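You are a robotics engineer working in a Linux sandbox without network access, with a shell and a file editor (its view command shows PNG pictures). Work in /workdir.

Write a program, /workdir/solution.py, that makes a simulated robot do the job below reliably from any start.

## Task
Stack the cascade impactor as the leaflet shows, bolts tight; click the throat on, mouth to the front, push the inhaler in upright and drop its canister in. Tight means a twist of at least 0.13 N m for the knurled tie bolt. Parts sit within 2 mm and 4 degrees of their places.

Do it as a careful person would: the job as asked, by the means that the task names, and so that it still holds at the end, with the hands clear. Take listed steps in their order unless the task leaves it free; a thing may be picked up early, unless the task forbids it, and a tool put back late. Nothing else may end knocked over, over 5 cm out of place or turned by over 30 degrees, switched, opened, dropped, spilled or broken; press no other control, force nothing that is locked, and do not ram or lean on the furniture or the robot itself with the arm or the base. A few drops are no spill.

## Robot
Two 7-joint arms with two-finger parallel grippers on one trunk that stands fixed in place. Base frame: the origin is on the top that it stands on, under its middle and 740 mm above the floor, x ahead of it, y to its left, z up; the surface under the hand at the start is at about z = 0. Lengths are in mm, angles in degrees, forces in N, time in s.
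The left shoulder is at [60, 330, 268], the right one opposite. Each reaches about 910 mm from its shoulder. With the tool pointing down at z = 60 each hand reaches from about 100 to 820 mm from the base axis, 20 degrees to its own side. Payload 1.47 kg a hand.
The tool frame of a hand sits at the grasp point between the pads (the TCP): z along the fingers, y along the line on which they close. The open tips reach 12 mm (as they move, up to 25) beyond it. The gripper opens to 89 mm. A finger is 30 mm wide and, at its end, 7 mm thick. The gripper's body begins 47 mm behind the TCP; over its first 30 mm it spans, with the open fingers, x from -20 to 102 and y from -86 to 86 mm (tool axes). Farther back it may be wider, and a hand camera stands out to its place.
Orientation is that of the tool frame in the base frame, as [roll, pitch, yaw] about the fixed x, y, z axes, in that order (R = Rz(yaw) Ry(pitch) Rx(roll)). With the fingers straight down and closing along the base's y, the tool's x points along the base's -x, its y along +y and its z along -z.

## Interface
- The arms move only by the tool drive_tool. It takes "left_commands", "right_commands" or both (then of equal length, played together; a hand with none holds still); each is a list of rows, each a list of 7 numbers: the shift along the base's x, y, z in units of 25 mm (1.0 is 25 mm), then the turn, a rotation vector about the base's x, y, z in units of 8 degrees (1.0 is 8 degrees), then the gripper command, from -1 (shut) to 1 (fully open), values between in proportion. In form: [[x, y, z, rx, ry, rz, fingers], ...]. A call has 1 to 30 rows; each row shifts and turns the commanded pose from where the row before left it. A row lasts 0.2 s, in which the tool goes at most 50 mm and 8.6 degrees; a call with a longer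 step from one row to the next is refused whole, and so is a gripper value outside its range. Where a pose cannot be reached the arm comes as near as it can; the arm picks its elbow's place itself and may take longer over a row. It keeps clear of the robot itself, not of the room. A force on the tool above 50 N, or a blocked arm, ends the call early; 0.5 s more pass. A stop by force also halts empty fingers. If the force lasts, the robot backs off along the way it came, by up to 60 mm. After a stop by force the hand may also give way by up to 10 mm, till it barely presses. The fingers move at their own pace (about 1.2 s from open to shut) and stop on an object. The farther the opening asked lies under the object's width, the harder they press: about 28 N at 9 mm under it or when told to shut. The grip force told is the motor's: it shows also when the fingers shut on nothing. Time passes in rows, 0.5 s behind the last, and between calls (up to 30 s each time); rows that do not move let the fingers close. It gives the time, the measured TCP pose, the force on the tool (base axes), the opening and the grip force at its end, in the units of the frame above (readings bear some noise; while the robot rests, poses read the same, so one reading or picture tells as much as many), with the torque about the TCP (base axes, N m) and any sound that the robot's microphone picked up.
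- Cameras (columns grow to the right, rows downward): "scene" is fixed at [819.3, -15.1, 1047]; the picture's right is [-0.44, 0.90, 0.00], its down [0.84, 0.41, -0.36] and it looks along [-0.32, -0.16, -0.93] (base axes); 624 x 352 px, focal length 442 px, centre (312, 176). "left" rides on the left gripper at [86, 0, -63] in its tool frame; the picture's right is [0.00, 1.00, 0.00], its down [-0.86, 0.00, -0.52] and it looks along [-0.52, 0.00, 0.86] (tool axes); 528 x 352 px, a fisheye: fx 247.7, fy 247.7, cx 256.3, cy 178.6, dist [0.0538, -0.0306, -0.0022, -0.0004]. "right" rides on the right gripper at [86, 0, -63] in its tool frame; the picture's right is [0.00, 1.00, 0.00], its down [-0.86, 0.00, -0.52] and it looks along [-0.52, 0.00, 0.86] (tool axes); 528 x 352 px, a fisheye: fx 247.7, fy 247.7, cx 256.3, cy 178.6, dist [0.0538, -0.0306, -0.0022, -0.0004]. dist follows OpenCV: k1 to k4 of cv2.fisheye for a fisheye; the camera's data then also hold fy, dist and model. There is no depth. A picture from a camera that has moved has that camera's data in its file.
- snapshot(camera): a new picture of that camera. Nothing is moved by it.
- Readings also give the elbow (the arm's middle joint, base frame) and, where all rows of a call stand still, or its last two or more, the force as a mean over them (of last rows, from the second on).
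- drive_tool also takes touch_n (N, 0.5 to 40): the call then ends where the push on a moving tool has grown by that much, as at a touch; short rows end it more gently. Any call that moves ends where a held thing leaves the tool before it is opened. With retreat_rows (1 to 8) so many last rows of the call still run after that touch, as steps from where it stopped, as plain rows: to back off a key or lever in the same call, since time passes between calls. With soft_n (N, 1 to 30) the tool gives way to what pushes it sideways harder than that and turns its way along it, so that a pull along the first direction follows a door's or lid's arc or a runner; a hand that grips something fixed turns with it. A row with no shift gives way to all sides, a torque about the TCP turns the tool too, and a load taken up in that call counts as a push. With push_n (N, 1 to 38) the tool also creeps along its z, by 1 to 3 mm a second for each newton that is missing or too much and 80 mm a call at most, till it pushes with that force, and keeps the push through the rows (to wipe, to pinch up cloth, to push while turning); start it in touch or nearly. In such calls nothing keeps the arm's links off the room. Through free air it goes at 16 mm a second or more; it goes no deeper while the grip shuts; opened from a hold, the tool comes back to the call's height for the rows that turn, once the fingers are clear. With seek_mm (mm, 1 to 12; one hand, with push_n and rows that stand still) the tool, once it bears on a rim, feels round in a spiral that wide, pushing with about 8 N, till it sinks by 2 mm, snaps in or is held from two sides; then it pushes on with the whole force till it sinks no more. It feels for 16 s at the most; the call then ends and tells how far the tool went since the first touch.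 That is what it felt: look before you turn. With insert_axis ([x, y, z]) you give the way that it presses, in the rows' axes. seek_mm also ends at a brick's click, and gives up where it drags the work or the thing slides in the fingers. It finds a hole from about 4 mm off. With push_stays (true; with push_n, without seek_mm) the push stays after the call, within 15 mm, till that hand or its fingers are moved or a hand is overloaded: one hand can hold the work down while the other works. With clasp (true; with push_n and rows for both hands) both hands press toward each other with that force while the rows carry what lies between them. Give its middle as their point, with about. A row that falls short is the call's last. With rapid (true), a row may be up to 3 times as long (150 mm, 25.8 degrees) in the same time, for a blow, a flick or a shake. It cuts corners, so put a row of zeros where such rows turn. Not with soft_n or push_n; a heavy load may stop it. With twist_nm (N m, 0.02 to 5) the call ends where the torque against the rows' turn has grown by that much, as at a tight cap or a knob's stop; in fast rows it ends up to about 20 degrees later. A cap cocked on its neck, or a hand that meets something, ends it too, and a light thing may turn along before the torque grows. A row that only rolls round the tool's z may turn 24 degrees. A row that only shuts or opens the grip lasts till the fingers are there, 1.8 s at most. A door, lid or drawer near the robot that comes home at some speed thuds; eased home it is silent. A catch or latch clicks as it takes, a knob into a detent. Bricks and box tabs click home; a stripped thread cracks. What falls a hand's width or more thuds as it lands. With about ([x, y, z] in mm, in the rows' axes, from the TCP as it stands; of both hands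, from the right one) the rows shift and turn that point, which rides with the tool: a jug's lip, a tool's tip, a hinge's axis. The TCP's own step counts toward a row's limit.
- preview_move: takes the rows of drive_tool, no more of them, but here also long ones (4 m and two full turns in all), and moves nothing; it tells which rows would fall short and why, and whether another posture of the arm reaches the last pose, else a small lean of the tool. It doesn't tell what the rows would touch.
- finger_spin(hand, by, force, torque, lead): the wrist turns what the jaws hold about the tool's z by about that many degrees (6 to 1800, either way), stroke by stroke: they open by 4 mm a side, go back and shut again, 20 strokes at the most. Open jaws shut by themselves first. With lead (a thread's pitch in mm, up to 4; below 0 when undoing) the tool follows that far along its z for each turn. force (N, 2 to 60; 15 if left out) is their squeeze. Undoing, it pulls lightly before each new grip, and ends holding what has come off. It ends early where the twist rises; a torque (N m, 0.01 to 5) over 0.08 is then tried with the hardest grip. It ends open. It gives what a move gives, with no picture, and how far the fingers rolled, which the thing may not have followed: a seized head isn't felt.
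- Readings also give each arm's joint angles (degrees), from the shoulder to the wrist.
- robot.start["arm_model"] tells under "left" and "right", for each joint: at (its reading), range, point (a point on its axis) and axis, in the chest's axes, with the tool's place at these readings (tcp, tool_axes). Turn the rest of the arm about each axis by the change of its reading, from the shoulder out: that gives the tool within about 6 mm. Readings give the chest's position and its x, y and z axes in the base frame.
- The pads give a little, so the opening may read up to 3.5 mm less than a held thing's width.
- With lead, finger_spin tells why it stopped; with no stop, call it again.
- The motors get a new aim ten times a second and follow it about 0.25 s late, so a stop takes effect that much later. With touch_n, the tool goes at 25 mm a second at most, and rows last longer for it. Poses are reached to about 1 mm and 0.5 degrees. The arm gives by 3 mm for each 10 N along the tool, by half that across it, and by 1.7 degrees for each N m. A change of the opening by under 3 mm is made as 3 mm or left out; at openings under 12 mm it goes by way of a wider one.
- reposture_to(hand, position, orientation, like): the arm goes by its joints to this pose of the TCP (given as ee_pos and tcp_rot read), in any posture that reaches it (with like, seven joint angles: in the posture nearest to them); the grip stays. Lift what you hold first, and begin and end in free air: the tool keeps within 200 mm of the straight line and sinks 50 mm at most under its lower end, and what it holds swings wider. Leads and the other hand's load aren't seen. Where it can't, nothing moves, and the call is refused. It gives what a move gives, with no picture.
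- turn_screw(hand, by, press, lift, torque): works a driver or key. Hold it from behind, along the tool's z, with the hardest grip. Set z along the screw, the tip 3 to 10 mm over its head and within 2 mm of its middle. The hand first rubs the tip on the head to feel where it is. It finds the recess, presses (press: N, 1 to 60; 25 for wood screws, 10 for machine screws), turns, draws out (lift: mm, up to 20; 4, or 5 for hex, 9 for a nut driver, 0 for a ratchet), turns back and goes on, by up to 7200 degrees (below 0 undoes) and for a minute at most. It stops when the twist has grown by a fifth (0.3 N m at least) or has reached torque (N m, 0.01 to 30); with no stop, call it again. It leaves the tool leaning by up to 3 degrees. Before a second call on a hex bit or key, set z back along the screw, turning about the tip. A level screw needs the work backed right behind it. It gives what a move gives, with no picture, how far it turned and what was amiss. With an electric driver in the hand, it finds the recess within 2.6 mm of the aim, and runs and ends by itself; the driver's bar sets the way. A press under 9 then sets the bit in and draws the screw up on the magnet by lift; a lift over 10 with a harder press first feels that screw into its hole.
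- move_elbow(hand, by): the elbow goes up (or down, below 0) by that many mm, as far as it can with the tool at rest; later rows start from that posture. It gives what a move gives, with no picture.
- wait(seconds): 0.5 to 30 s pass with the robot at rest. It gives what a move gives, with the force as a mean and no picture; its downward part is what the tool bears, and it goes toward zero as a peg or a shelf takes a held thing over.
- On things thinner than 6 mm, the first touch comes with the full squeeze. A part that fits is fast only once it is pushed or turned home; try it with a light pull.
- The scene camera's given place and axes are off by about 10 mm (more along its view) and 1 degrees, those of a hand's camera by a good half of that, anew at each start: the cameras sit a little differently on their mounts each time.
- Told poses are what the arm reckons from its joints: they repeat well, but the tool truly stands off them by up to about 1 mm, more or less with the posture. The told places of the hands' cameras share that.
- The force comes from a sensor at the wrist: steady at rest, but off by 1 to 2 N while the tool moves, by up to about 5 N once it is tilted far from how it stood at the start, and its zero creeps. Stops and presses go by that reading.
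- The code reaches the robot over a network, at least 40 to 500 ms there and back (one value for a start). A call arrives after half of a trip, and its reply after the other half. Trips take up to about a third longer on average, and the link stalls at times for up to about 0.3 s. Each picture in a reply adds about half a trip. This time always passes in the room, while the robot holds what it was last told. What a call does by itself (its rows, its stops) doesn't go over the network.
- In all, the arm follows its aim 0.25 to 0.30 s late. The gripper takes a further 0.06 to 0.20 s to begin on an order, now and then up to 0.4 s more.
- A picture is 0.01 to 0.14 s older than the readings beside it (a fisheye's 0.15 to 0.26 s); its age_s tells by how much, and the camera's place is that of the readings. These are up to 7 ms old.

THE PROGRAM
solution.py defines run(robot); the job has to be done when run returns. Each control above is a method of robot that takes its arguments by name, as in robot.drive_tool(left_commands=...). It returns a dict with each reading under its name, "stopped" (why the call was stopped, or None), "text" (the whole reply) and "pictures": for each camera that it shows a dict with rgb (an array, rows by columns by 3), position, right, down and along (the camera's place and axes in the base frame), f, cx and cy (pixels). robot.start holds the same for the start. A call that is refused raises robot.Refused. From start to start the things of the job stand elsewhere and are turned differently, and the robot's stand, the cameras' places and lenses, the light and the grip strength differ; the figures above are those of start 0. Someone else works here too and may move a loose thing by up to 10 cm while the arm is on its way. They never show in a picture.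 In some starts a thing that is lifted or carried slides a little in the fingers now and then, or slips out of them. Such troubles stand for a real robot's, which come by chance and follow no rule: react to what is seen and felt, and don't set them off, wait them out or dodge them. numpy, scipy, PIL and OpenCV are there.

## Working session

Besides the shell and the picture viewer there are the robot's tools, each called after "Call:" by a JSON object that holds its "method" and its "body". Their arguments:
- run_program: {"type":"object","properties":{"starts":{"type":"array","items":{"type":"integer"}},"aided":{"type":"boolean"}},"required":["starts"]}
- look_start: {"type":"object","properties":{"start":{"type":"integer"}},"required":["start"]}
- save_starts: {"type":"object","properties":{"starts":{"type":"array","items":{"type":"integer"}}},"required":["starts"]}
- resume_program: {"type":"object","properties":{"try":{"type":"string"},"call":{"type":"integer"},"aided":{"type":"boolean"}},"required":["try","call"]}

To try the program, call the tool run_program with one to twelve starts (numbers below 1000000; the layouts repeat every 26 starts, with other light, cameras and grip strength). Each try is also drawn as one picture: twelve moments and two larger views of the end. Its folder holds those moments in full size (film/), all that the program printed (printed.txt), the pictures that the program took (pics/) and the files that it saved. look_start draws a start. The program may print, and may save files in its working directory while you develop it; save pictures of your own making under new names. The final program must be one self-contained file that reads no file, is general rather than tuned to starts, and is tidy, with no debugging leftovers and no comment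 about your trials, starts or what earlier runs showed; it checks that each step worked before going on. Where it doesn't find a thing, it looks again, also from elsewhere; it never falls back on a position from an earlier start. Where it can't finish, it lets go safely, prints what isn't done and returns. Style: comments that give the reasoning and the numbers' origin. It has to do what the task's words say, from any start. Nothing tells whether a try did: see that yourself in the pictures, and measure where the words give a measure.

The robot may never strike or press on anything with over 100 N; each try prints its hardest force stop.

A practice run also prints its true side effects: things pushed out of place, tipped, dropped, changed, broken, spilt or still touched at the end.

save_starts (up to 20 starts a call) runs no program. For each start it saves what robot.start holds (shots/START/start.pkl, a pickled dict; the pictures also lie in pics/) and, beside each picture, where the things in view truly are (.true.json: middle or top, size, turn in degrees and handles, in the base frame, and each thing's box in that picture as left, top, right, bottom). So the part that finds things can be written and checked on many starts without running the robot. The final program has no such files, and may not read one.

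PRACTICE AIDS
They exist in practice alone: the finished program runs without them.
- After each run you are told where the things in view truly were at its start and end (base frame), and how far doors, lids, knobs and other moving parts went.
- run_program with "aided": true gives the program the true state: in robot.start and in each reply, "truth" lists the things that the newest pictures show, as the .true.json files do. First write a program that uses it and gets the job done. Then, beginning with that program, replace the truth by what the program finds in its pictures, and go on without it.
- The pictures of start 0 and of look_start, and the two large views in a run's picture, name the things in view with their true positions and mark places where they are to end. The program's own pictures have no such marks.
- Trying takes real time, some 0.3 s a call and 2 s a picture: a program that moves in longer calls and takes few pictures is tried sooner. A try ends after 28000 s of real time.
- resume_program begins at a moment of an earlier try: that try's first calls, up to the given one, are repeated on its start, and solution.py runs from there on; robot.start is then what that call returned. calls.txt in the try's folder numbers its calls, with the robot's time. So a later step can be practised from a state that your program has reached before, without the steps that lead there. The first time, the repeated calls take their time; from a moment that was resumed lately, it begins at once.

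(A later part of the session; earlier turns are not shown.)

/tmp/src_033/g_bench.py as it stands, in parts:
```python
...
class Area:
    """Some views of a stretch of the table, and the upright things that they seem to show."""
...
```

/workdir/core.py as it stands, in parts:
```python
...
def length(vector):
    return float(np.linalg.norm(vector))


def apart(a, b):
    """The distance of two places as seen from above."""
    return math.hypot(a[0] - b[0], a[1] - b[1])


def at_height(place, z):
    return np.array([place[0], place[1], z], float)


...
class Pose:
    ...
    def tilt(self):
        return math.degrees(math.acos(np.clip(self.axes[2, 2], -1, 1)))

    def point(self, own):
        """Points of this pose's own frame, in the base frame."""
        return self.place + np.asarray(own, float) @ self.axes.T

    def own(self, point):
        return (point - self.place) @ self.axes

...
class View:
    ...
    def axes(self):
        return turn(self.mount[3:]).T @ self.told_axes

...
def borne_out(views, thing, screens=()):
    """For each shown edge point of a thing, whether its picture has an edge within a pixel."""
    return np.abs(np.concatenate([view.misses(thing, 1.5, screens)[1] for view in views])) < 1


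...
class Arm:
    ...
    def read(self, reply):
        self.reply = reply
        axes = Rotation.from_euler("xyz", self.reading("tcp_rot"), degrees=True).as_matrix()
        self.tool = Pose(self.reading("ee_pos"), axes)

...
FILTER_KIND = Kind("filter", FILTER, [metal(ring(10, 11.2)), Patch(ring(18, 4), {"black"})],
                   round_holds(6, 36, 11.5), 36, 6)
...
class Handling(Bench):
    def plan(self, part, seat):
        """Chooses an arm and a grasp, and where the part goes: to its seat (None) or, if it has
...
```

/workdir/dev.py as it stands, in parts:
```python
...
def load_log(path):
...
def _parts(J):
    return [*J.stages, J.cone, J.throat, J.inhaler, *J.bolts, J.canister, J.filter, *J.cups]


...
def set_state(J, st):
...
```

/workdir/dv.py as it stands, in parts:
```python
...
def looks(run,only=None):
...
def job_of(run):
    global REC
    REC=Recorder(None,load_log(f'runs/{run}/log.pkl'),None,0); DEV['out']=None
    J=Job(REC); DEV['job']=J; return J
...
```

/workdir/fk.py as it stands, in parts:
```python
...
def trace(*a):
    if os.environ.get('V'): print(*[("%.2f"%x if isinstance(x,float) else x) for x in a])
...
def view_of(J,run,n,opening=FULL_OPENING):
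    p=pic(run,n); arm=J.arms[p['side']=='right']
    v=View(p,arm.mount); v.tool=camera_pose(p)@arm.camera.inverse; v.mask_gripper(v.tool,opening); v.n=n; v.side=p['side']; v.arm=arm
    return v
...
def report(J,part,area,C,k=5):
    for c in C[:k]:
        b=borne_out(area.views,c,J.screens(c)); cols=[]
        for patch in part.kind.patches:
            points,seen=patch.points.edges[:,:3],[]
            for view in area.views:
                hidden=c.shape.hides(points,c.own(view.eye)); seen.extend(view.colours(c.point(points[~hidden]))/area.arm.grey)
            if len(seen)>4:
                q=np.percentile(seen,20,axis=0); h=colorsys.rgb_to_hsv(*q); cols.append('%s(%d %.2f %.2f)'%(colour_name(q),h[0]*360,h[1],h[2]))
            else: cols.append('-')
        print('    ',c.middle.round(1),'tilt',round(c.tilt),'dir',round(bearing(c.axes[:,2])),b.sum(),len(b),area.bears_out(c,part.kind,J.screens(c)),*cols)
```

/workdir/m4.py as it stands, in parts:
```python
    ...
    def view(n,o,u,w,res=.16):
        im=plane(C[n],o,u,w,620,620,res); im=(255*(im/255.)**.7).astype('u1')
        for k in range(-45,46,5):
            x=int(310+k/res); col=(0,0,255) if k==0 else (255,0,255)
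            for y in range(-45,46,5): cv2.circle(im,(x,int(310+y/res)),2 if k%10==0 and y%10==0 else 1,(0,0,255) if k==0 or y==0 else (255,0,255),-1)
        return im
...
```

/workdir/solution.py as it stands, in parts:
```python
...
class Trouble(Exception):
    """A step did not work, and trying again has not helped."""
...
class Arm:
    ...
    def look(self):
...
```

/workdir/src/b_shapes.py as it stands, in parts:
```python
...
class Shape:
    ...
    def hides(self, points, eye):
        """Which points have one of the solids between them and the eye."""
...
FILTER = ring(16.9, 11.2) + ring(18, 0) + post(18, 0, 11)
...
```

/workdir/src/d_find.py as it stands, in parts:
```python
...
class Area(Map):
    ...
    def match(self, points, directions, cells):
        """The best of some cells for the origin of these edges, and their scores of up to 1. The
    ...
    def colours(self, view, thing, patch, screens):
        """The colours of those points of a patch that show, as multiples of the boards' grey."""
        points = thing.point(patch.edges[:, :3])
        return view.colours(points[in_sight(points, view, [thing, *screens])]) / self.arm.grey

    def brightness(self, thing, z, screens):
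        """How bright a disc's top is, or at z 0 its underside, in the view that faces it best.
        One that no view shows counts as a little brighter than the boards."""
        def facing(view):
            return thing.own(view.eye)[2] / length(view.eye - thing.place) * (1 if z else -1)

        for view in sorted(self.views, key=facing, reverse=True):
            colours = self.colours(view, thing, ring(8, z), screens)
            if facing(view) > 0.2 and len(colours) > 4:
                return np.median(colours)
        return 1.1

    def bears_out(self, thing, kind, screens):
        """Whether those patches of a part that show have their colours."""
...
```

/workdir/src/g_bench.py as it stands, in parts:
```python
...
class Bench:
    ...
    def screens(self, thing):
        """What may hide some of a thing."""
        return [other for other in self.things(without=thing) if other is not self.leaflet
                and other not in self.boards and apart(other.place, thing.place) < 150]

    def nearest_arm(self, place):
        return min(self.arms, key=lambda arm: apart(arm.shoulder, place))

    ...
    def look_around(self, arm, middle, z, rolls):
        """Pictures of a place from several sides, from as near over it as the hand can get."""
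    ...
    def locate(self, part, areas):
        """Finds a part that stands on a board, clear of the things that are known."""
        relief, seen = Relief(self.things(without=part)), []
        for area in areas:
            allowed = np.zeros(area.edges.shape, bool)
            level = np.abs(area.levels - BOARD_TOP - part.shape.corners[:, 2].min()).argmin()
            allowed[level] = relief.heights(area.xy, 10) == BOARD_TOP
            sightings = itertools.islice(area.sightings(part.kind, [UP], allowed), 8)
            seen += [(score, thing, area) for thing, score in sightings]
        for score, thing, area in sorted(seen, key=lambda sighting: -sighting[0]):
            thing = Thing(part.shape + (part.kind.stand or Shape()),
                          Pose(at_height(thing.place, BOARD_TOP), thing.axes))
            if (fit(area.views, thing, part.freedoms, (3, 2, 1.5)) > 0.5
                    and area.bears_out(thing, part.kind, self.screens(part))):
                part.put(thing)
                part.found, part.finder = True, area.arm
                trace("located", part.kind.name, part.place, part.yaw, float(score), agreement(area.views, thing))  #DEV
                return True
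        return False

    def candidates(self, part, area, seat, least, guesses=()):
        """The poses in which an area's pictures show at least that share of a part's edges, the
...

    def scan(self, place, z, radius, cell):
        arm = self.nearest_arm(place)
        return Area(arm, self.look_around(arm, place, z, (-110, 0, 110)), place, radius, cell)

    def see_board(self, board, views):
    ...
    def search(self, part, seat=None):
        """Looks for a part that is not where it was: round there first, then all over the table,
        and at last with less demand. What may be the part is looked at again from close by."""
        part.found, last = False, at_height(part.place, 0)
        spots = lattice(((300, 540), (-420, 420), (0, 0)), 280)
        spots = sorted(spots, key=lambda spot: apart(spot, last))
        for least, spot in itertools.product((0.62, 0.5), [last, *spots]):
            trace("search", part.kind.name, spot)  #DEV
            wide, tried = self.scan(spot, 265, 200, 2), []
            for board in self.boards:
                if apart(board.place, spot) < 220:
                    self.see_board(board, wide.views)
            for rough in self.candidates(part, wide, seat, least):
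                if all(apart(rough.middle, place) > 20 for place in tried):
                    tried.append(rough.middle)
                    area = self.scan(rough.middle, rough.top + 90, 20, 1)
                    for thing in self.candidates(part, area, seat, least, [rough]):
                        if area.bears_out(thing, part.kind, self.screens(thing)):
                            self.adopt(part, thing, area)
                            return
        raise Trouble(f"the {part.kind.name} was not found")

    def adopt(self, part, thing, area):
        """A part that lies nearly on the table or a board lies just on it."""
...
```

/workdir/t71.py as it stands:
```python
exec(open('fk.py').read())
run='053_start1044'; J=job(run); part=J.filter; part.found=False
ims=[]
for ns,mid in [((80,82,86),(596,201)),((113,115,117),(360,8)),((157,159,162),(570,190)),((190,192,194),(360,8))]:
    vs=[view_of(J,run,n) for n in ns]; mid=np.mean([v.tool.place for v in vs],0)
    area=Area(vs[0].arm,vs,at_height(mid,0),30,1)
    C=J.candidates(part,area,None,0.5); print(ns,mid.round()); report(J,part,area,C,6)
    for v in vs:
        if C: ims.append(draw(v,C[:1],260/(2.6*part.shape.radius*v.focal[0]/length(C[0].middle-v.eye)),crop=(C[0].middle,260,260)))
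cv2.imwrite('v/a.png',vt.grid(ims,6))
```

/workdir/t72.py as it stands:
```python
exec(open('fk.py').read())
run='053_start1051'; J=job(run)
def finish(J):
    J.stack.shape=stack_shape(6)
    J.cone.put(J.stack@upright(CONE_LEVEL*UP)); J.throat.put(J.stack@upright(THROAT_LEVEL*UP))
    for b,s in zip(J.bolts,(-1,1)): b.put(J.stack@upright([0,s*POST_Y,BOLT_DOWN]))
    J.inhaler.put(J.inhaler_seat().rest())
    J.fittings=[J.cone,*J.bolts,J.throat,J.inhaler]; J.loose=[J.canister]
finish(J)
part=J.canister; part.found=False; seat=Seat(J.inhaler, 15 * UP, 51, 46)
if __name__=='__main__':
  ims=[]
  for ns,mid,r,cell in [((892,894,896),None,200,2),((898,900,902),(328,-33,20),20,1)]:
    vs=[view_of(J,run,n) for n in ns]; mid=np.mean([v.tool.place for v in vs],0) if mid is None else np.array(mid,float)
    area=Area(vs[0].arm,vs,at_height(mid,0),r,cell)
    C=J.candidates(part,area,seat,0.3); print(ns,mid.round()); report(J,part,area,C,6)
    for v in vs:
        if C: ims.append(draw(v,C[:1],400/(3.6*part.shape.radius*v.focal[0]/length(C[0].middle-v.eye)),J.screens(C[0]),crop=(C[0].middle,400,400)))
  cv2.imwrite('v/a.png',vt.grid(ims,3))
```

```bash
cd /workdir && sed -i 's/area.bears_out(thing, part.kind, self.screens(part))/area.bears_out(thing, part.kind, self.screens(thing))/' src/g_bench.py && ./build.sh && python3 - <<'E'
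s=open('fk.py').read()
s=s.replace("""                hidden=c.shape.hides(points,c.own(view.eye)); seen.extend(view.colours(c.point(points[~hidden]))/area.arm.grey)""","""                seen.extend(area.colours(view,c,patch.points,J.screens(c)))""")
s=s.replace("""        print('    ',c.middle""","""        if part.kind is FILTER_KIND: cols.append('top %.2f under %.2f'%(area.brightness(c,FILTER.top,J.screens(c)),area.brightness(c,0,J.screens(c))))
        print('    ',c.middle""")
open('fk.py','w').write(s)
E
cat > t73.py <<'E'
exec(open('t72.py').read().split("if __name__")[0])
vs=[view_of(J,run,n) for n in (898,900,902)]
area=Area(vs[0].arm,vs,np.array([328,-33,0.]),20,1)
C=J.candidates(part,area,seat,0.62); report(J,part,area,C,6)
c=[c for c in C if area.bears_out(c,part.kind,J.screens(c))][0]
os.environ['V']='1'
J.adopt(part,c,area); t=time.time()
arm,grasp,goal=J.plan(part,seat); print(time.time()-t, arm.side, (part@grasp).place, (part@grasp).yaw, goal and (goal.place,goal.tilt))
E
(python3 t71.py > /tmp/a1.txt 2>&1 & python3 t73.py > /tmp/a2.txt 2>&1; wait); cat /tmp/a1.txt /tmp/a2.txt
```

```text
(80, 82, 86) [605. 194. 111.]
     [604.5 194.4  12.7] tilt 176 dir 0 101 120 False - black(46 0.48 0.28) top 1.10 under 3.71
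     [604.5 194.4  12.7] tilt 176 dir 5 100 120 False - black(45 0.46 0.29) top 1.10 under 3.71
     [604.6 194.5  12.6] tilt 175 dir -22 99 120 False - black(50 0.43 0.29) top 1.10 under 3.23
     [604.9 194.1  14.3] tilt 3 dir -63 118 162 True pale(30 0.25 3.64) black(41 0.30 0.32) top 3.52 under 1.10
     [605.  194.1  14.4] tilt 3 dir -56 117 161 True pale(31 0.25 3.64) black(44 0.28 0.30) top 3.53 under 1.10
     [605.2 194.   12.7] tilt 175 dir 135 96 120 False - black(39 0.45 0.32) top 1.10 under 3.49
(113, 115, 117) [361.  10. 128.]
     [359.8   9.5  18.5] tilt 90 dir -180 129 155 False black(65 0.41 0.48) black(40 0.34 0.64) top 0.48 under 1.70
     [359.8   9.4  18.7] tilt 90 dir -180 129 155 False black(65 0.41 0.48) black(41 0.33 0.64) top 0.48 under 1.71
     [360.    9.3  18.9] tilt 89 dir 0 117 150 True grey(54 0.28 1.43) black(42 0.33 0.61) top 1.69 under 0.48
     [360.    9.3  19. ] tilt 89 dir 0 117 150 True grey(53 0.28 1.43) black(42 0.32 0.61) top 1.69 under 0.48
     [360.    9.3  19. ] tilt 89 dir 0 115 150 True grey(53 0.28 1.43) black(43 0.33 0.61) top 1.69 under 0.48
     [358.6   9.6  19.6] tilt 52 dir -164 93 163 False black(48 0.38 0.55) grey(62 0.30 1.30) top 0.49 under 1.10
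(157, 159, 162) [571. 189. 112.]
     [569.7 189.3  15.8] tilt 3 dir 165 119 160 False grey(31 0.26 0.73) black(36 0.49 0.21) top 0.68 under 1.10
     [569.8 189.3  14.5] tilt 178 dir -94 97 120 True - black(42 0.51 0.23) top 1.10 under 0.68
     [569.7 189.4  15.8] tilt 2 dir 151 115 159 False grey(31 0.28 0.72) black(39 0.51 0.22) top 0.66 under 1.10
     [569.7 189.1  15.9] tilt 5 dir -124 116 161 False grey(31 0.28 0.73) black(42 0.43 0.20) top 1.00 under 1.10
     [569.9 189.2  14.5] tilt 178 dir -116 94 120 True - black(42 0.53 0.22) top 1.10 under 0.68
     [569.7 189.3  15.6] tilt 5 dir 130 113 159 False grey(31 0.27 0.72) black(38 0.49 0.22) top 0.68 under 1.10
(190, 192, 194) [360.   3. 126.]
     [359.5   4.2  17.6] tilt 90 dir 1 123 150 False black(69 0.33 0.61) black(51 0.31 0.61) top 0.58 under 2.13
     [359.5   4.2  17.6] tilt 90 dir 1 123 150 False black(70 0.33 0.61) black(52 0.31 0.61) top 0.58 under 2.13
     [359.3   4.   17.7] tilt 89 dir -179 122 156 True table(48 0.35 2.05) black(44 0.35 0.63) top 2.12 under 0.58
     [354.7   4.2  16.9] tilt 110 dir 179 85 135 False grey(60 0.41 1.20) table(68 0.35 1.47) top 1.10 under 0.60
     [357.8   4.   17.2] tilt 91 dir -9 79 151 False black(62 0.33 0.57) grey(45 0.34 0.78) top 0.58 under 1.86
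     [328.7 -33.1  20.6] tilt 66 dir -47 118 146 True black(40 0.34 0.72) teal(202 0.58 1.57)
     [329.4 -33.7  20.9] tilt 117 dir 132 120 151 False - grey(25 0.12 0.96)
     [329.3 -33.7  20.8] tilt 116 dir 132 120 151 False - grey(24 0.12 0.96)
     [328.4 -32.9  20.9] tilt 63 dir -47 114 146 True grey(37 0.29 0.72) teal(199 0.51 1.46)
     [329.5 -31.7  12.4] tilt 83 dir -43 100 140 True black(36 0.35 0.66) teal(198 0.51 1.45)
     [329.7 -32.1  12.3] tilt 103 dir 132 103 160 False black(39 0.10 0.55) grey(8 0.10 0.96)
found canister [328.74 -33.21  20.26] 66.22 -227.05
plan canister right toll 5 take 14 goal 151 total 165 lean -24 -0 roll 85 79 22.70 [ 540.  -202.9   19.7] tilt 66 90
2.2616376876831055 right [328.68 -33.14  40.07] -47.347607505033004 (array([ 540. , -202.9,   19.7]), 90.00000000000001)
```

```bash
cd /workdir && python3 - <<'E'
p='src/d_find.py'; s=open(p).read()
s=s.replace('''        One that no view shows counts as a little brighter than the boards."""''','''        If none does: halfway between black plastic and paper, as they look at that tilt."""''')
s=s.replace("        return 1.1\n","        return 1 + 0.8 * abs(thing.axes[2, 2])\n")
open(p,'w').write(s)
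E
./build.sh; for r in runs/0{3[1-9],4*,5*}_start*; do [ -f $r/trace.txt ] && grep -H "\] found " $r/trace.txt | sed -E 's|runs/([0-9]+)_start([0-9]+)/trace.txt:\[([0-9]+) [0-9]+\] found|\1_\2 n\3|' | awk '{printf "%s\n",$0}'; done | sed -E 's/ +/ /g' | cut -c1-90; ls xb.sh exp*.py; cat xb.sh
```

```text
036_107 n95 cone [509.48 -5.06 20.78] 168.71 -223.97
036_107 n231 canister [598.12 30.48 20.06] 90.77 -44.64
036_107 n251 canister [596.73 31.39 19.9 ] 89.41 -224.86
036_107 n277 canister [539.3 129.96 35.1 ] 0.00 -0.01
036_109 n73 bolt [413.32 32.6 52.49] 152.09 35.37
036_109 n88 bolt [444.16 32.96 26.39] 104.80 14.42
036_109 n117 bolt [241.04 40.95 7.3 ] 85.91 -0.97
036_109 n174 cone [551.12 -20.43 18.2 ] 0.00 -247.95
036_109 n199 cone [329.87 99. 18.2 ] 0.00 85.63
036_111 n65 canister [504.02 3.1 12.31] 88.16 9.56
036_111 n98 canister [601.82 -79.9 27.1 ] 0.00 -0.01
037_107 n62 cone [510.46 -0.75 23.54] 137.12 -74.53
037_107 n94 canister [592.22 45.6 25.97] 104.15 18.49
037_107 n122 canister [ 389.73 -140.74 11.83] 90.27 -90.37
037_107 n146 canister [ 380.06 -109.44 13.53] 84.33 -133.91
037_107 n164 canister [428.98 -42.36 12.64] 87.14 -126.68
037_107 n190 canister [361.49 -21.43 27.1 ] 0.00 0.00
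037_107 n235 filter [584.45 32.63 13.5 ] 0.00 -150.40
037_107 n282 green stage [ 518.51 -196.79 15.41] 10.54 -0.83
037_107 n308 green stage [390.91 -79.64 10.65] 0.00 -182.14
037_108 n61 throat [371.74 5.7 16.37] 90.47 -101.91
037_108 n87 throat [ 418.39 -110.36 16. ] 89.58 78.37
037_108 n116 throat [390.22 -51.1 16.28] 88.38 54.07
037_108 n146 throat [333.11 12.24 16.51] 90.98 -8.97
037_108 n174 throat [ 421. -110.27 16.13] 89.83 -102.83
037_108 n200 throat [ 420.95 -111.77 16.11] 89.73 -105.08
037_108 n225 throat [ 420.76 -112.08 16.17] 89.18 -130.43
037_108 n251 throat [ 420.35 -111.8 16.18] 89.77 -120.93
037_108 n276 throat [ 421.26 -111.51 16.11] 89.78 -103.32
037_108 n304 throat [ 422.16 -111.07 16.2 ] 89.35 -136.33
037_108 n331 throat [ 421.24 -111.9 16.19] 89.22 -136.04
037_108 n357 throat [ 420.24 -111.96 16.22] 88.90 -144.50
037_109 n61 bolt [421.14 58.35 10.89] 89.88 -34.51
037_109 n120 inhaler [576.66 -18.21 28.1 ] 0.00 -187.44
037_109 n163 yellow stage [ 530.87 -242.75 18.65] 180.00 -160.43
037_109 n211 yellow stage [451.45 -50.71 27.08] 89.56 -240.25
037_109 n244 yellow stage [330.87 99.33 10.65] 0.00 -217.45
037_111 n62 canister [502.18 0.74 13.19] 85.41 14.41
037_111 n94 canister [600.41 -79.52 27.1 ] 0.00 28.00
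037_111 n144 throat [473.09 -9.45 26.26] 91.76 -0.87
037_111 n173 throat [360.24 39.34 26.01] 90.76 -240.15
037_111 n199 throat [360.04 -22.08 25.74] 90.54 -180.13
037_111 n226 throat [358.94 39.01 25.95] 90.99 -210.34
037_111 n253 throat [361.38 -21.47 25.68] 90.37 -180.30
037_111 n280 throat [359.22 39.23 25.82] 90.54 -209.92
037_111 n307 throat [361.94 -20.59 25.71] 90.45 -180.03
037_111 n334 throat [359.37 39.5 25.88] 90.79 -209.28
037_111 n360 throat [361.4 -20.55 25.69] 90.34 -179.88
037_111 n387 throat [358.74 39.19 26.11] 91.37 -210.26
037_111 n413 throat [362.25 -20.16 25.57] 90.14 -179.90
037_111 n440 throat [359.56 39.2 26.42] 92.17 -210.57
038_102 n181 green stage [ 454.35 -269.58 30.73] 30.18 -222.95
038_102 n207 green stage [ 600.56 -380.48 18.65] 0.00 47.26
038_102 n293 cup [610.39 -9.46 6. ] 0.00 17.76
038_103 n671 throat [497. 67.82 27.78] 31.23 8.33
038_105 n301 cup [575.9 2.69 10.58] 15.51 80.30
038_111 n189 cup [ 569.04 -317.72 14. ] 0.00 -199.79
038_111 n686 throat [457.02 141.04 36.25] 0.69 0.35
038_111 n734 inhaler [590.93 -11.72 35.34] 0.64 10.81
038_111 n761 inhaler [478.84 59.98 41.19] 22.52 -21.66
038_111 n788 inhaler [360.41 40.48 28.1 ] 0.00 -63.57
038_111 n824 canister [555.06 71.33 20.77] 92.28 56.24
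038_111 n856 canister [567.95 127.83 35.1 ] 0.00 84.51
039_105 n102 cup [ 597.92 -381.78 14. ] 0.00 0.01
039_111 n269 cup [592.24 2.27 6. ] 0.00 -93.02
039_111 n298 cup [592.01 0.96 6. ] 0.00 -75.33
046_220 n218 cup [ 626.77 -264.22 14. ] 0.00 -48.63
046_221 n207 yellow stage [ 527.94 -206.55 18.65] 0.00 -99.69
046_221 n255 cup [608.79 78.95 14. ] 0.00 -84.01
046_221 n368 cone [448.66 98.82 26.2 ] 0.00 -5.49
046_222 n53 filter [565.71 195.25 13.5 ] 0.00 0.00
046_222 n477 bolt [521.47 -55.51 109.1 ] 0.00 84.30
046_223 n52 filter [554.67 218.65 13.5 ] 0.00 -76.91
052_1056 n62 filter [596.93 114.54 21.94] 31.12 11.27
052_1056 n92 filter [ 420.07 -110.49 5.5 ] 0.00 -0.00
052_1056 n299 cup [621.27 42.33 14. ] 0.00 -165.07
052_1056 n431 bolt [498.62 86.79 16.05] 84.88 -261.36
052_1056 n461 bolt [299.53 7.33 7.49] 85.42 -180.14
052_1057 n305 red stage [ 622.92 -242.66 18.65] 0.00 -206.02
052_1059 n294 red stage [ 516.65 -283.67 18.65] 0.00 0.02
052_1061 n137 cup [ 547.96 -418.15 14. ] 0.00 89.02
exp1.py
exp2.py
exp3.py
exp4.py
exp5.py
xb.sh
#!/bin/bash
# xb.sh RUN N: experiment exp2.py from any call of a run
cd /workdir; cat src/[a-y]_*.py > core.py; cat core.py dev.py exp2.py > solution.py
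sed -i "s|^RESUME = None|RESUME = ('/workdir/runs/$1', $2)|; s|^        resume_from(\*RESUME)|        DEV['out'] = None|; s|^    _flush()\$|    pass|; s|^        _flush()\$|        pass|" solution.py
```

```bash
cd /workdir && cat > t74.py <<'E'
# margins of the close scans in all recorded finds: t74.py part nparts
exec(open('fk.py').read())
import re
cases=[]
for r in sorted(glob.glob('runs/0[345]*_start*')):
    if r[5:8]<'036' or not os.path.exists(r+'/trace.txt'): continue
    for l in open(r+'/trace.txt'):
        m=re.match(r'\[(\d+) \d+\] found ([a-z ]+) \[(.*)\] (\S+) (\S+)',l)
        if m: cases.append((r[5:],int(m[1]),m[2],np.array(m[3].split(),float),float(m[4])))
cases=[c for c in cases if not (c[2]=='throat' and c[0][:3]=='037' and c[1]>180)]
for run,n,name,true,tilt in cases[int(sys.argv[1])::int(sys.argv[2])]:
    ns=[d['n'] for d in load_log(f'runs/{run}/looks.pkl') if d['n']<=n][-3:]
    L=looks(run,ns); vs=[L[k] for k in ns]; J=job_of(run); set_state(J,vs[0].state)
    arm=J.arms[vs[0].side=='right']
    P=[p for p in _parts(J) if p.kind.name==name and p in J.loose]; lost=[p for p in P if not p.found]
    part=min(lost or P,key=lambda p:apart(p.middle,true)); part.found=False
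    area=Area(arm,vs,at_height(true,0),20,1)
    C=[c for c in J.candidates(part,area,None,0.5) if area.bears_out(c,part.kind,J.screens(c))]
    def d(c):
        b=borne_out(vs,c,J.screens(c)); return 'off %.0f tilt %.0f %d/%d lead %d'%(length(c.middle-true),c.tilt,b.sum(),len(b),2*b.sum()-len(b))
    other=[c for c in C[1:] if c.axes[:,2]@C[0].axes[:,2]<0.8 or (part.kind.period==360 and c.axes[:,0]@C[0].axes[:,0]<0.8)]
    print(run,n,name,'was %.0f |'%tilt,d(C[0]) if C else 'NONE','| rival',d(other[0]) if other else '-',flush=True)
E
(timeout 560 python3 t74.py 0 2 > /tmp/a1.txt 2>&1 & timeout 560 python3 t74.py 1 2 > /tmp/a2.txt 2>&1; wait); cat /tmp/a1.txt /tmp/a2.txt | sort -k3,3 -k1,1 | sed 's/_start/_/' | cut -c1-140
```

```text
036_109 117 bolt was 86 | off 0 tilt 86 307/346 lead 268 | rival -
036_109 73 bolt was 152 | off 20 tilt 132 220/361 lead 79 | rival -
036_109 88 bolt was 105 | off 0 tilt 105 308/355 lead 261 | rival off 17 tilt 75 193/344 lead 42
037_109 61 bolt was 90 | off 0 tilt 90 224/270 lead 178 | rival off 1 tilt 89 167/275 lead 59
036_107 231 canister was 91 | off 2 tilt 89 161/206 lead 116 | rival off 14 tilt 94 119/179 lead 59
036_107 251 canister was 89 | off 2 tilt 88 154/206 lead 102 | rival off 12 tilt 93 114/178 lead 50
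036_107 277 canister was 0 | off 1 tilt 0 191/210 lead 172 | rival off 2 tilt 179 159/212 lead 106
036_111 65 canister was 88 | off 1 tilt 87 159/216 lead 102 | rival -
036_111 98 canister was 0 | off 2 tilt 1 162/210 lead 114 | rival off 1 tilt 179 130/214 lead 46
037_107 122 canister was 90 | off 0 tilt 90 143/218 lead 68 | rival -
037_107 146 canister was 84 | off 3 tilt 84 151/209 lead 93 | rival -
037_107 164 canister was 87 | off 2 tilt 87 147/207 lead 87 | rival -
037_107 190 canister was 0 | off 0 tilt 1 157/210 lead 104 | rival off 1 tilt 180 133/212 lead 54
037_107 94 canister was 104 | off 1 tilt 101 161/204 lead 118 | rival -
036_107 95 cone was 169 | off 2 tilt 157 460/571 lead 349 | rival -
036_109 174 cone was 0 | off 1 tilt 0 556/638 lead 474 | rival -
036_109 199 cone was 0 | off 0 tilt 1 562/653 lead 471 | rival -
037_107 62 cone was 137 | off 0 tilt 137 507/601 lead 413 | rival -
037_107 235 filter was 0 | off 1 tilt 0 137/155 lead 119 | rival off 2 tilt 44 104/163 lead 45
037_107 282 green stage was 11 | off 0 tilt 11 429/498 lead 360 | rival off 4 tilt 167 334/527 lead 141
037_107 308 green stage was 0 | off 0 tilt 0 397/504 lead 290 | rival off 3 tilt 175 309/531 lead 87
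037_108 116 throat was 88 | off 1 tilt 88 468/537 lead 399 | rival off 15 tilt 91 339/515 lead 163
037_108 146 throat was 91 | off 0 tilt 91 344/468 lead 220 | rival off 14 tilt 89 267/490 lead 44
037_108 174 throat was 90 | off 1 tilt 90 436/481 lead 391 | rival off 14 tilt 91 340/501 lead 179
037_108 61 throat was 90 | off 1 tilt 91 329/479 lead 179 | rival off 13 tilt 89 243/470 lead 16
037_108 87 throat was 90 | off 1 tilt 90 437/503 lead 371 | rival off 14 tilt 89 324/505 lead 143
037_109 163 yellow stage was 180 | off 1 tilt 180 469/530 lead 408 | rival off 5 tilt 0 387/502 lead 272
```

```bash
cd /workdir && sed -i "s/^for run,n,name,true,tilt in cases/cases=[c for c in cases if c[2] in os.environ.get('K',c[2]).split(',') and c[0][:3]>=os.environ.get('R','0')]\nfor run,n,name,true,tilt in cases/" t74.py && (K=cup,filter R=038 nohup python3 t74.py 0 2 > /tmp/a1.txt 2>&1 &) ; (K=cup,filter R=038 nohup python3 t74.py 1 2 > /tmp/a2.txt 2>&1 &) ; cat exp2.py exp5.py | cut -c1-200; ls runs | tail -n 60 | tr '\n' ' '
```

```text
def _run(robot):
    J=Job(robot); set_state(J,[s for s in load_log(RESUME[0]+'/states.pkl') if 'tighten' in s[2]][0][3])
    L=load_log(RESUME[0]+'/log.pkl')[:RESUME[1]+1]
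    for a in J.arms:
        a.read([e[2] for e in L if a.side+'_ee_pos' in e[2]][-1])
    bolt=J.bolts[0]; arm=J.see_head(bolt); back=arm.tool
    def truth():
        arm.go(back.shifted([-40,-220,90]))
        T=robot.snapshot(camera='scene').get('truth')
        trace('truth',' '.join('%s %s y%s t%s %s'%(t['name'][-4:],t['centre'],t['yaw'],t['tilt'],t['foot_top_z']) for t in T if 'bolt' in t['name'] or 'cone' in t['name']))
        arm.go(back)
    truth()
    for angle in (100,200,270,270,270,100):
        J.reach_round(arm,bolt); J.wind_back(arm)
        zero=np.mean([arm.twist() for _ in range(3)]); arm.asked=0; arm.stand(3,soft_n=2); start=arm.roll_now(); out=[]; tw=0
        for _ in range(12):
            left=angle-(start-arm.roll_now())
            if left<5: break
            s=arm.drive([[0,0,0,0,0,-5]]*min(30,round(left/5)),twist_nm=max(0.17-tw,0.04)); tw=arm.twist()-zero
            out.append('%.0f%s:%.2f'%(start-arm.roll_now(),'S' if s else '',tw))
        trace('stroke',' '.join(out))
        J.leave(arm); truth()


def _run(robot):
    J = Job(robot); DEV["job"] = J; DEV["step"] = "pinch"
    set_state(J, DEV["state"])
    arm = J.arms[0]; throat = J.throat
    def truth(tag):
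        T = robot.snapshot(camera=arm.side).get("truth") or []
        trace(tag, [t for t in T if t["name"] in ("throat", "test inhaler", "impactor base")])
    outward = arm.outward_yaw(throat.place)
    axes = attitude(outward + wrap(throat.yaw + 90 - outward, 180))
    goal = Pose(at_height(throat.point([24.7, 0, 0]), 193.5), axes)
    arm.asked = FULL_OPENING
    J.travel(arm, goal.shifted(70 * UP)); truth("before")
    arm.go(goal.shifted(52 * UP), within=0.6)
    trace("down", arm.move(goal, pace=4, touch_n=3), arm.reading("force"))
    for opening in (76, 72, 60, 0):
        arm.asked = opening; arm.stand(6, soft_n=1)
        trace("pinch", opening, arm.opening, float(arm.reading("grip_force")), arm.reply.get("heard"), arm.reading("force"))
        truth("  held")
    arm.set_opening(FULL_OPENING); truth("open")
    arm.shift(70 * UP, pace=15); truth("after")
032_start101 033_start101 034_start107 034_start108 034_start109 034_start111 035_start107 035_start108 035_start109 035_start111 036_start107 036_start108 036_start109 036_start111 037_start107 037_start108 037_start109 037_start111 038_start102 038_start103 038_start105 038_start111 039_start105 039_start111 039_start136 039_start141 040_start136 041_start136 042_start136 043_start136 044_start136 045_start136 046_start210 046_start216 046_start217 046_start218 046_start220 046_start221 046_start222 046_start223 051_start210 051_start344 051_start349 051_start366 052_start1042 052_start1056 052_start1057 052_start1058 052_start1059 052_start1060 052_start1061 052_start1062 053_start1040 053_start1041 053_start1043 053_start1044 053_start1046 053_start1051 053_start1054 053_start1088 
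```

```bash
cd /workdir && cat exp4.py | cut -c1-220; echo ----; cat exp3.py | cut -c1-220; cat /tmp/a1.txt /tmp/a2.txt | cut -c1-150; for r in runs/037* runs/038*; do echo $r $(tail -n1 $r/calls.txt) $(tail -n 1 $r/printed.txt); done
```

```text
_job_run = _run
def _truth(name, place):
    T = [t for t in REC.last.get("truth") or [] if name.split()[0] in t["name"]]
    t = min(T, key=lambda t: apart(t["centre"], place)) if T else None
    return t and (t["centre"], "yaw", t["yaw"], "tilt", t["tilt"], t["foot_top_z"])


def _run(robot):
    key = round(robot.start["right_ee_pos"][0])
    J = Job(robot); DEV["job"] = J; DEV["step"] = "find the parts"
    todo = {449: [(J.cone, 150), (J.canister, 150), (J.filter, 60), (J.stages[2], 100)],
            425: [(J.throat, 150), (J.inhaler, 150), (J.bolts[0], 120), (J.cups[1], 100)],
            351: [(J.bolts[0], 150), (J.cone, 90), (J.inhaler, 80), (J.stages[3], 120)],
            311: [(J.canister, 60), (J.throat, 70), (J.filter, 70), (J.cups[2], 120)]}
    todo = todo.get(key) or todo.get(key - 1)
    if not todo:
        return _job_run(robot)
    J.survey()
    _append("states.pkl", (REC.n, 0, "start", get_state(J))); _append("states.pkl", (REC.n, 1, "after", get_state(J)))
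    J.see_host = lambda view, seat: True
    adopt = J.adopt
    def adopt2(part, thing, area):
        adopt(part, thing, area); trace("TRUTH", _truth(part.kind.name, part.middle))
    J.adopt = adopt2
    for part, z in todo:
        DEV["step"] = "drop " + part.kind.name
        trace("DROP", part.kind.name)
        top = part.kind.stand.top if part.kind.stand else 0
        seat = Seat(Thing(BOARD, part), np.zeros(3), top + 15, top + 6)
        try:
            arm, grasp, aside = J.plan(part, seat)
            if not J.take(arm, part, grasp):
                trace("NOT TAKEN"); continue
            place = at_height(0.45 * part.place + 0.55 * J.stack.place, z)
            tool = Pose(place, part.axes) @ grasp
            try:
                J.travel(arm, Pose(tool.place, attitude(arm.outward_yaw(place) + 40, 22)))
            except Lost:
                trace("lost by itself")
            arm.let_go(12); arm.stand(3); part.found = False
            J.install(part, seat, lambda arm, seat: J.feel_home(arm, seat, 4, beyond=6) < 5)
            J.loose.append(part); part.standing = True; part.put(seat.rest()); part.found = True
            trace("RECOVERED", _truth(part.kind.name, part.middle), part.middle)
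        except (Trouble, Lost, robot.Refused) as e:
            trace("TROUBLE", _tb.format_exc(), _truth(part.kind.name, part.middle))
            J.let_go_safely()
        if REC.last["clock"] > 1000:
            break
----


_job_run = _run
def _truth(reply, name, place):
    T = [t for t in reply.get("truth") or [] if name.split()[0] in t["name"]]
    return min(T, key=lambda t: apart(t["centre"], place)) if T else None


def _tumble(J, part, tilt, widths=None):
    places = {arm: J.free_places(arm, part) for arm in J.arms}
    def goals(arm, grasp):
        for lean in wrap(grasp.slant + np.arange(0, 360, 90)):
            if LEAST_LEAN <= lean <= MOST_LEAN and (not widths or grasp.width in widths):
                rest = Thing(part.shape, Pose(np.zeros(3), attitude(0, lean) @ grasp.axes.T))
                rest.place = -at_height(rest.middle, rest.corners[:, 2].min())
                if abs(rest.tilt - tilt) < 8:
                    yield ((lean - 15) / 20) ** 2, (place @ rest for place in places[arm]), False
    choice = J.choose(part, part.fallen_grasps(), goals)
    if not choice:
        raise Trouble("no plan")
    return choice[:3]


def _run(robot):
    key = round(robot.start["right_ee_pos"][0])
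    if key not in (449, 425):
        return _job_run(robot)
    J = Job(robot); DEV["job"] = J; DEV["step"] = "find the parts"
    J.survey()
    _append("states.pkl", (REC.n, 0, "start", get_state(J))); _append("states.pkl", (REC.n, 1, "after", get_state(J)))
    see = J.see
    def lenient(view, part, freedoms, doubt=0):
        before = Pose(part.place, part.axes)
        see(view, part, freedoms, doubt)
        if length(before.place - part.place) > 6:
            part.put(before)
        return True
    J.see = lenient
    if key == 449:
        todo = [(J.stages[1], (90, 180, -1, -1)), (J.cups[0], (90, 180, -1, -1)), (J.filter, (90, 180)), (J.cone, (90, 180, -1, -1))]
    else:
        todo = [(J.canister, (90, 180, -1, -1)), (J.inhaler, (90, 180, -1, -1)), (J.throat, (90, 180, -1)), (J.bolts[0], (90,))]
    for part, tilts in todo:
        for tilt in tilts:
            DEV["step"] = "tumble"
            trace("TUMBLE", part.kind.name, tilt)
            try:
                if tilt < 0:
                    arm, grasp, goal = J.plan(part, Seat(J.stack, 500 * UP + [2000, 0, 0], 1, 1))
                else:
                    arm, grasp, goal = _tumble(J, part, tilt)
                if not J.take(arm, part, grasp):
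                    trace("NOT TAKEN"); break
                J.set_down(arm, goal)
                part.standing = part.tilt < 5
                DEV["step"] = "pictures %s %d" % (part.kind.name, round(part.tilt))
                arm.look()
                if not part.standing:
                    J.look_around(arm, at_height(part.middle, 0), 250, (-100, 0, 100))
                J.look_around(arm, at_height(part.middle, 0), part.top + 50, (-100, 0, 100) if not part.standing else (0,))
                t = _truth(REC.last, part.kind.name, part.middle)
                trace("truth", t and (t["centre"], t["yaw"], t["tilt"], t["foot_top_z"]), "believed", part.middle, part.yaw, part.tilt)
                if t and (apart(t["centre"], part.middle) > 10 or abs(t["tilt"] - part.tilt) > 25):
                    part.put(part.shifted(at_height(t["centre"] - part.middle, 0)))
                    if abs(t["tilt"] - part.tilt) > 25:
                        break
            except (Trouble, Lost, robot.Refused) as e:
                trace("TROUBLE", _tb.format_exc())
                for arm in J.arms:
                    if arm.held:
                        J.let_go_safely()
                break
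038_start102 293 cup was 0 | off 1 tilt 1 166/223 lead 109 | rival off 3 tilt 171 110/172 lead 48
038_start111 189 cup was 0 | off 0 tilt 1 218/223 lead 213 | rival off 0 tilt 177 150/172 lead 128
038_start105 301 cup was 16 | off 0 tilt 15 199/224 lead 174 | rival off 1 tilt 167 138/171 lead 105
039_start105 102 cup was 0 | off 0 tilt 0 222/225 lead 219 | rival off 1 tilt 177 152/173 lead 131
runs/037_start107 325 842.8 s snapshot calls 325 real 1709 cpu 340
runs/037_start108 374 1349.0 s drive_tool calls 374 real 3441 cpu 1613
runs/037_start109 263 778.0 s snapshot calls 263 real 1579 cpu 319
runs/037_start111 457 1520.9 s drive_tool calls 457 real 3487 cpu 1404
runs/038_start102 1020 1828.3 s drive_tool calls 1020 real 2824 cpu 131
runs/038_start103 743 1545.2 s drive_tool calls 743 real 2475 cpu 204
runs/038_start105 393 765.0 s drive_tool calls 393 real 1160 cpu 101
runs/038_start111 887 1780.4 s drive_tool calls 887 real 3085 cpu 766
```

```bash
cd /workdir && cat /tmp/a1.txt /tmp/a2.txt | cut -c1-150; python3 - <<'E'
p='src/g_bench.py'; s=open(p).read()
s=s.replace('''    def scan(self, place, z, radius, cell):
        arm = self.nearest_arm(place)
        return Area(arm, self.look_around(arm, place, z, (-110, 0, 110)), place, radius, cell)
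''','''    def scan(self, place, z, rolls, radius, cell):
        arm = self.nearest_arm(place)
        return Area(arm, self.look_around(arm, place, z, rolls), place, radius, cell)
''')
s=s.replace('''        """Looks for a part that is not where it was: round there first, then all over the table,
        and at last with less demand. What may be the part is looked at again from close by."""''','''        """Looks for a part that is not where it was: round there first, then all over the table,
        and at last from other sides, with less demand. What may be the part gets a close look."""''')
s=s.replace('''        for least, spot in itertools.product((0.62, 0.5), [last, *spots]):
''','''        rounds = (0.62, (-110, 0, 110)), (0.5, (-140, -50, 50, 140))
        for (least, rolls), spot in itertools.product(rounds, [last, *spots]):
''')
s=s.replace("self.scan(spot, 265, 200, 2)","self.scan(spot, 265, rolls, 200, 2)").replace("self.scan(rough.middle, rough.top + 90, 20, 1)","self.scan(rough.middle, rough.top + 90, rolls, 20, 1)")
open(p,'w').write(s)
s=open('exp4.py').read()
a=s.index("    todo = {449"); b=s.index("    todo = todo.get")
s=s[:a]+'''    todo = {449: [(J.cone, 150, 22), (J.filter, 100, 45), (J.cups[0], 100, 45), (J.inhaler, 120, 30), (J.bolts[1], 140, 10)],
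            425: [(J.throat, 150, 22), (J.inhaler, 150, 22), (J.cups[1], 120, 60), (J.filter, 120, 22), (J.stages[0], 130, 10)],
            351: [(J.filter, 140, 60), (J.cone, 120, 10), (J.throat, 180, 5), (J.cups[3], 120, 10), (J.stages[3], 120, 45)],
            311: [(J.throat, 70, 22), (J.cups[2], 120, 22), (J.cone, 160, 35), (J.inhaler, 180, 5), (J.canister, 150, 10)]}
    t0 = _time.time()
'''+s[b:]
s=s.replace("for part, z in todo:","for part, z, lean in todo:\n        count[0] = 0").replace("+ 40, 22)","+ 40, lean)")
s=s.replace("    J.adopt = adopt2\n","""    J.adopt = adopt2
    search, scan, count = J.search, J.scan, [0]
    def search2(part, seat=None):
        count[0] += 1
        if count[0] > 6:
            raise Trouble("too many searches")
        search(part, seat)
    def scan2(*a):
        if _time.time() - t0 > 1900:
            raise Trouble("time")
        return scan(*a)
    J.search, J.scan = search2, scan2
""")
s=s.replace('if REC.last["clock"] > 1000:','if _time.time() - t0 > 1650:')
open('exp6.py','w').write(s)
E
./build.sh; cat exp6.py >> solution.py; python3 -m py_compile solution.py; grep -n "^_run, \|_run(REC)" solution.py
```

```text
038_start102 293 cup was 0 | off 1 tilt 1 166/223 lead 109 | rival off 3 tilt 171 110/172 lead 48
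038_start111 189 cup was 0 | off 0 tilt 1 218/223 lead 213 | rival off 0 tilt 177 150/172 lead 128
039_start111 269 cup was 0 | off 0 tilt 0 185/224 lead 146 | rival off 1 tilt 176 125/171 lead 79
046_start220 218 cup was 0 | off 1 tilt 0 217/224 lead 210 | rival off 0 tilt 176 137/173 lead 101
046_start222 53 filter was 0 | off 1 tilt 0 140/158 lead 122 | rival off 1 tilt 38 100/161 lead 39
052_start1056 62 filter was 31 | off 1 tilt 31 140/160 lead 120 | rival off 3 tilt 23 87/143 lead 31
038_start105 301 cup was 16 | off 0 tilt 15 199/224 lead 174 | rival off 1 tilt 167 138/171 lead 105
039_start105 102 cup was 0 | off 0 tilt 0 222/225 lead 219 | rival off 1 tilt 177 152/173 lead 131
039_start111 298 cup was 0 | off 0 tilt 0 192/224 lead 160 | rival off 1 tilt 176 130/172 lead 88
046_start221 255 cup was 0 | off 0 tilt 1 218/225 lead 211 | rival off 1 tilt 175 145/173 lead 117
046_start223 52 filter was 0 | off 0 tilt 5 130/162 lead 98 | rival off 1 tilt 41 94/163 lead 25
052_start1056 92 filter was 0 | off 1 tilt 0 161/161 lead 161 | rival -
2224:_run, _steps, _look, _drive = run, Job.steps, Arm.look, Arm.drive
2281:        _run(REC)
```

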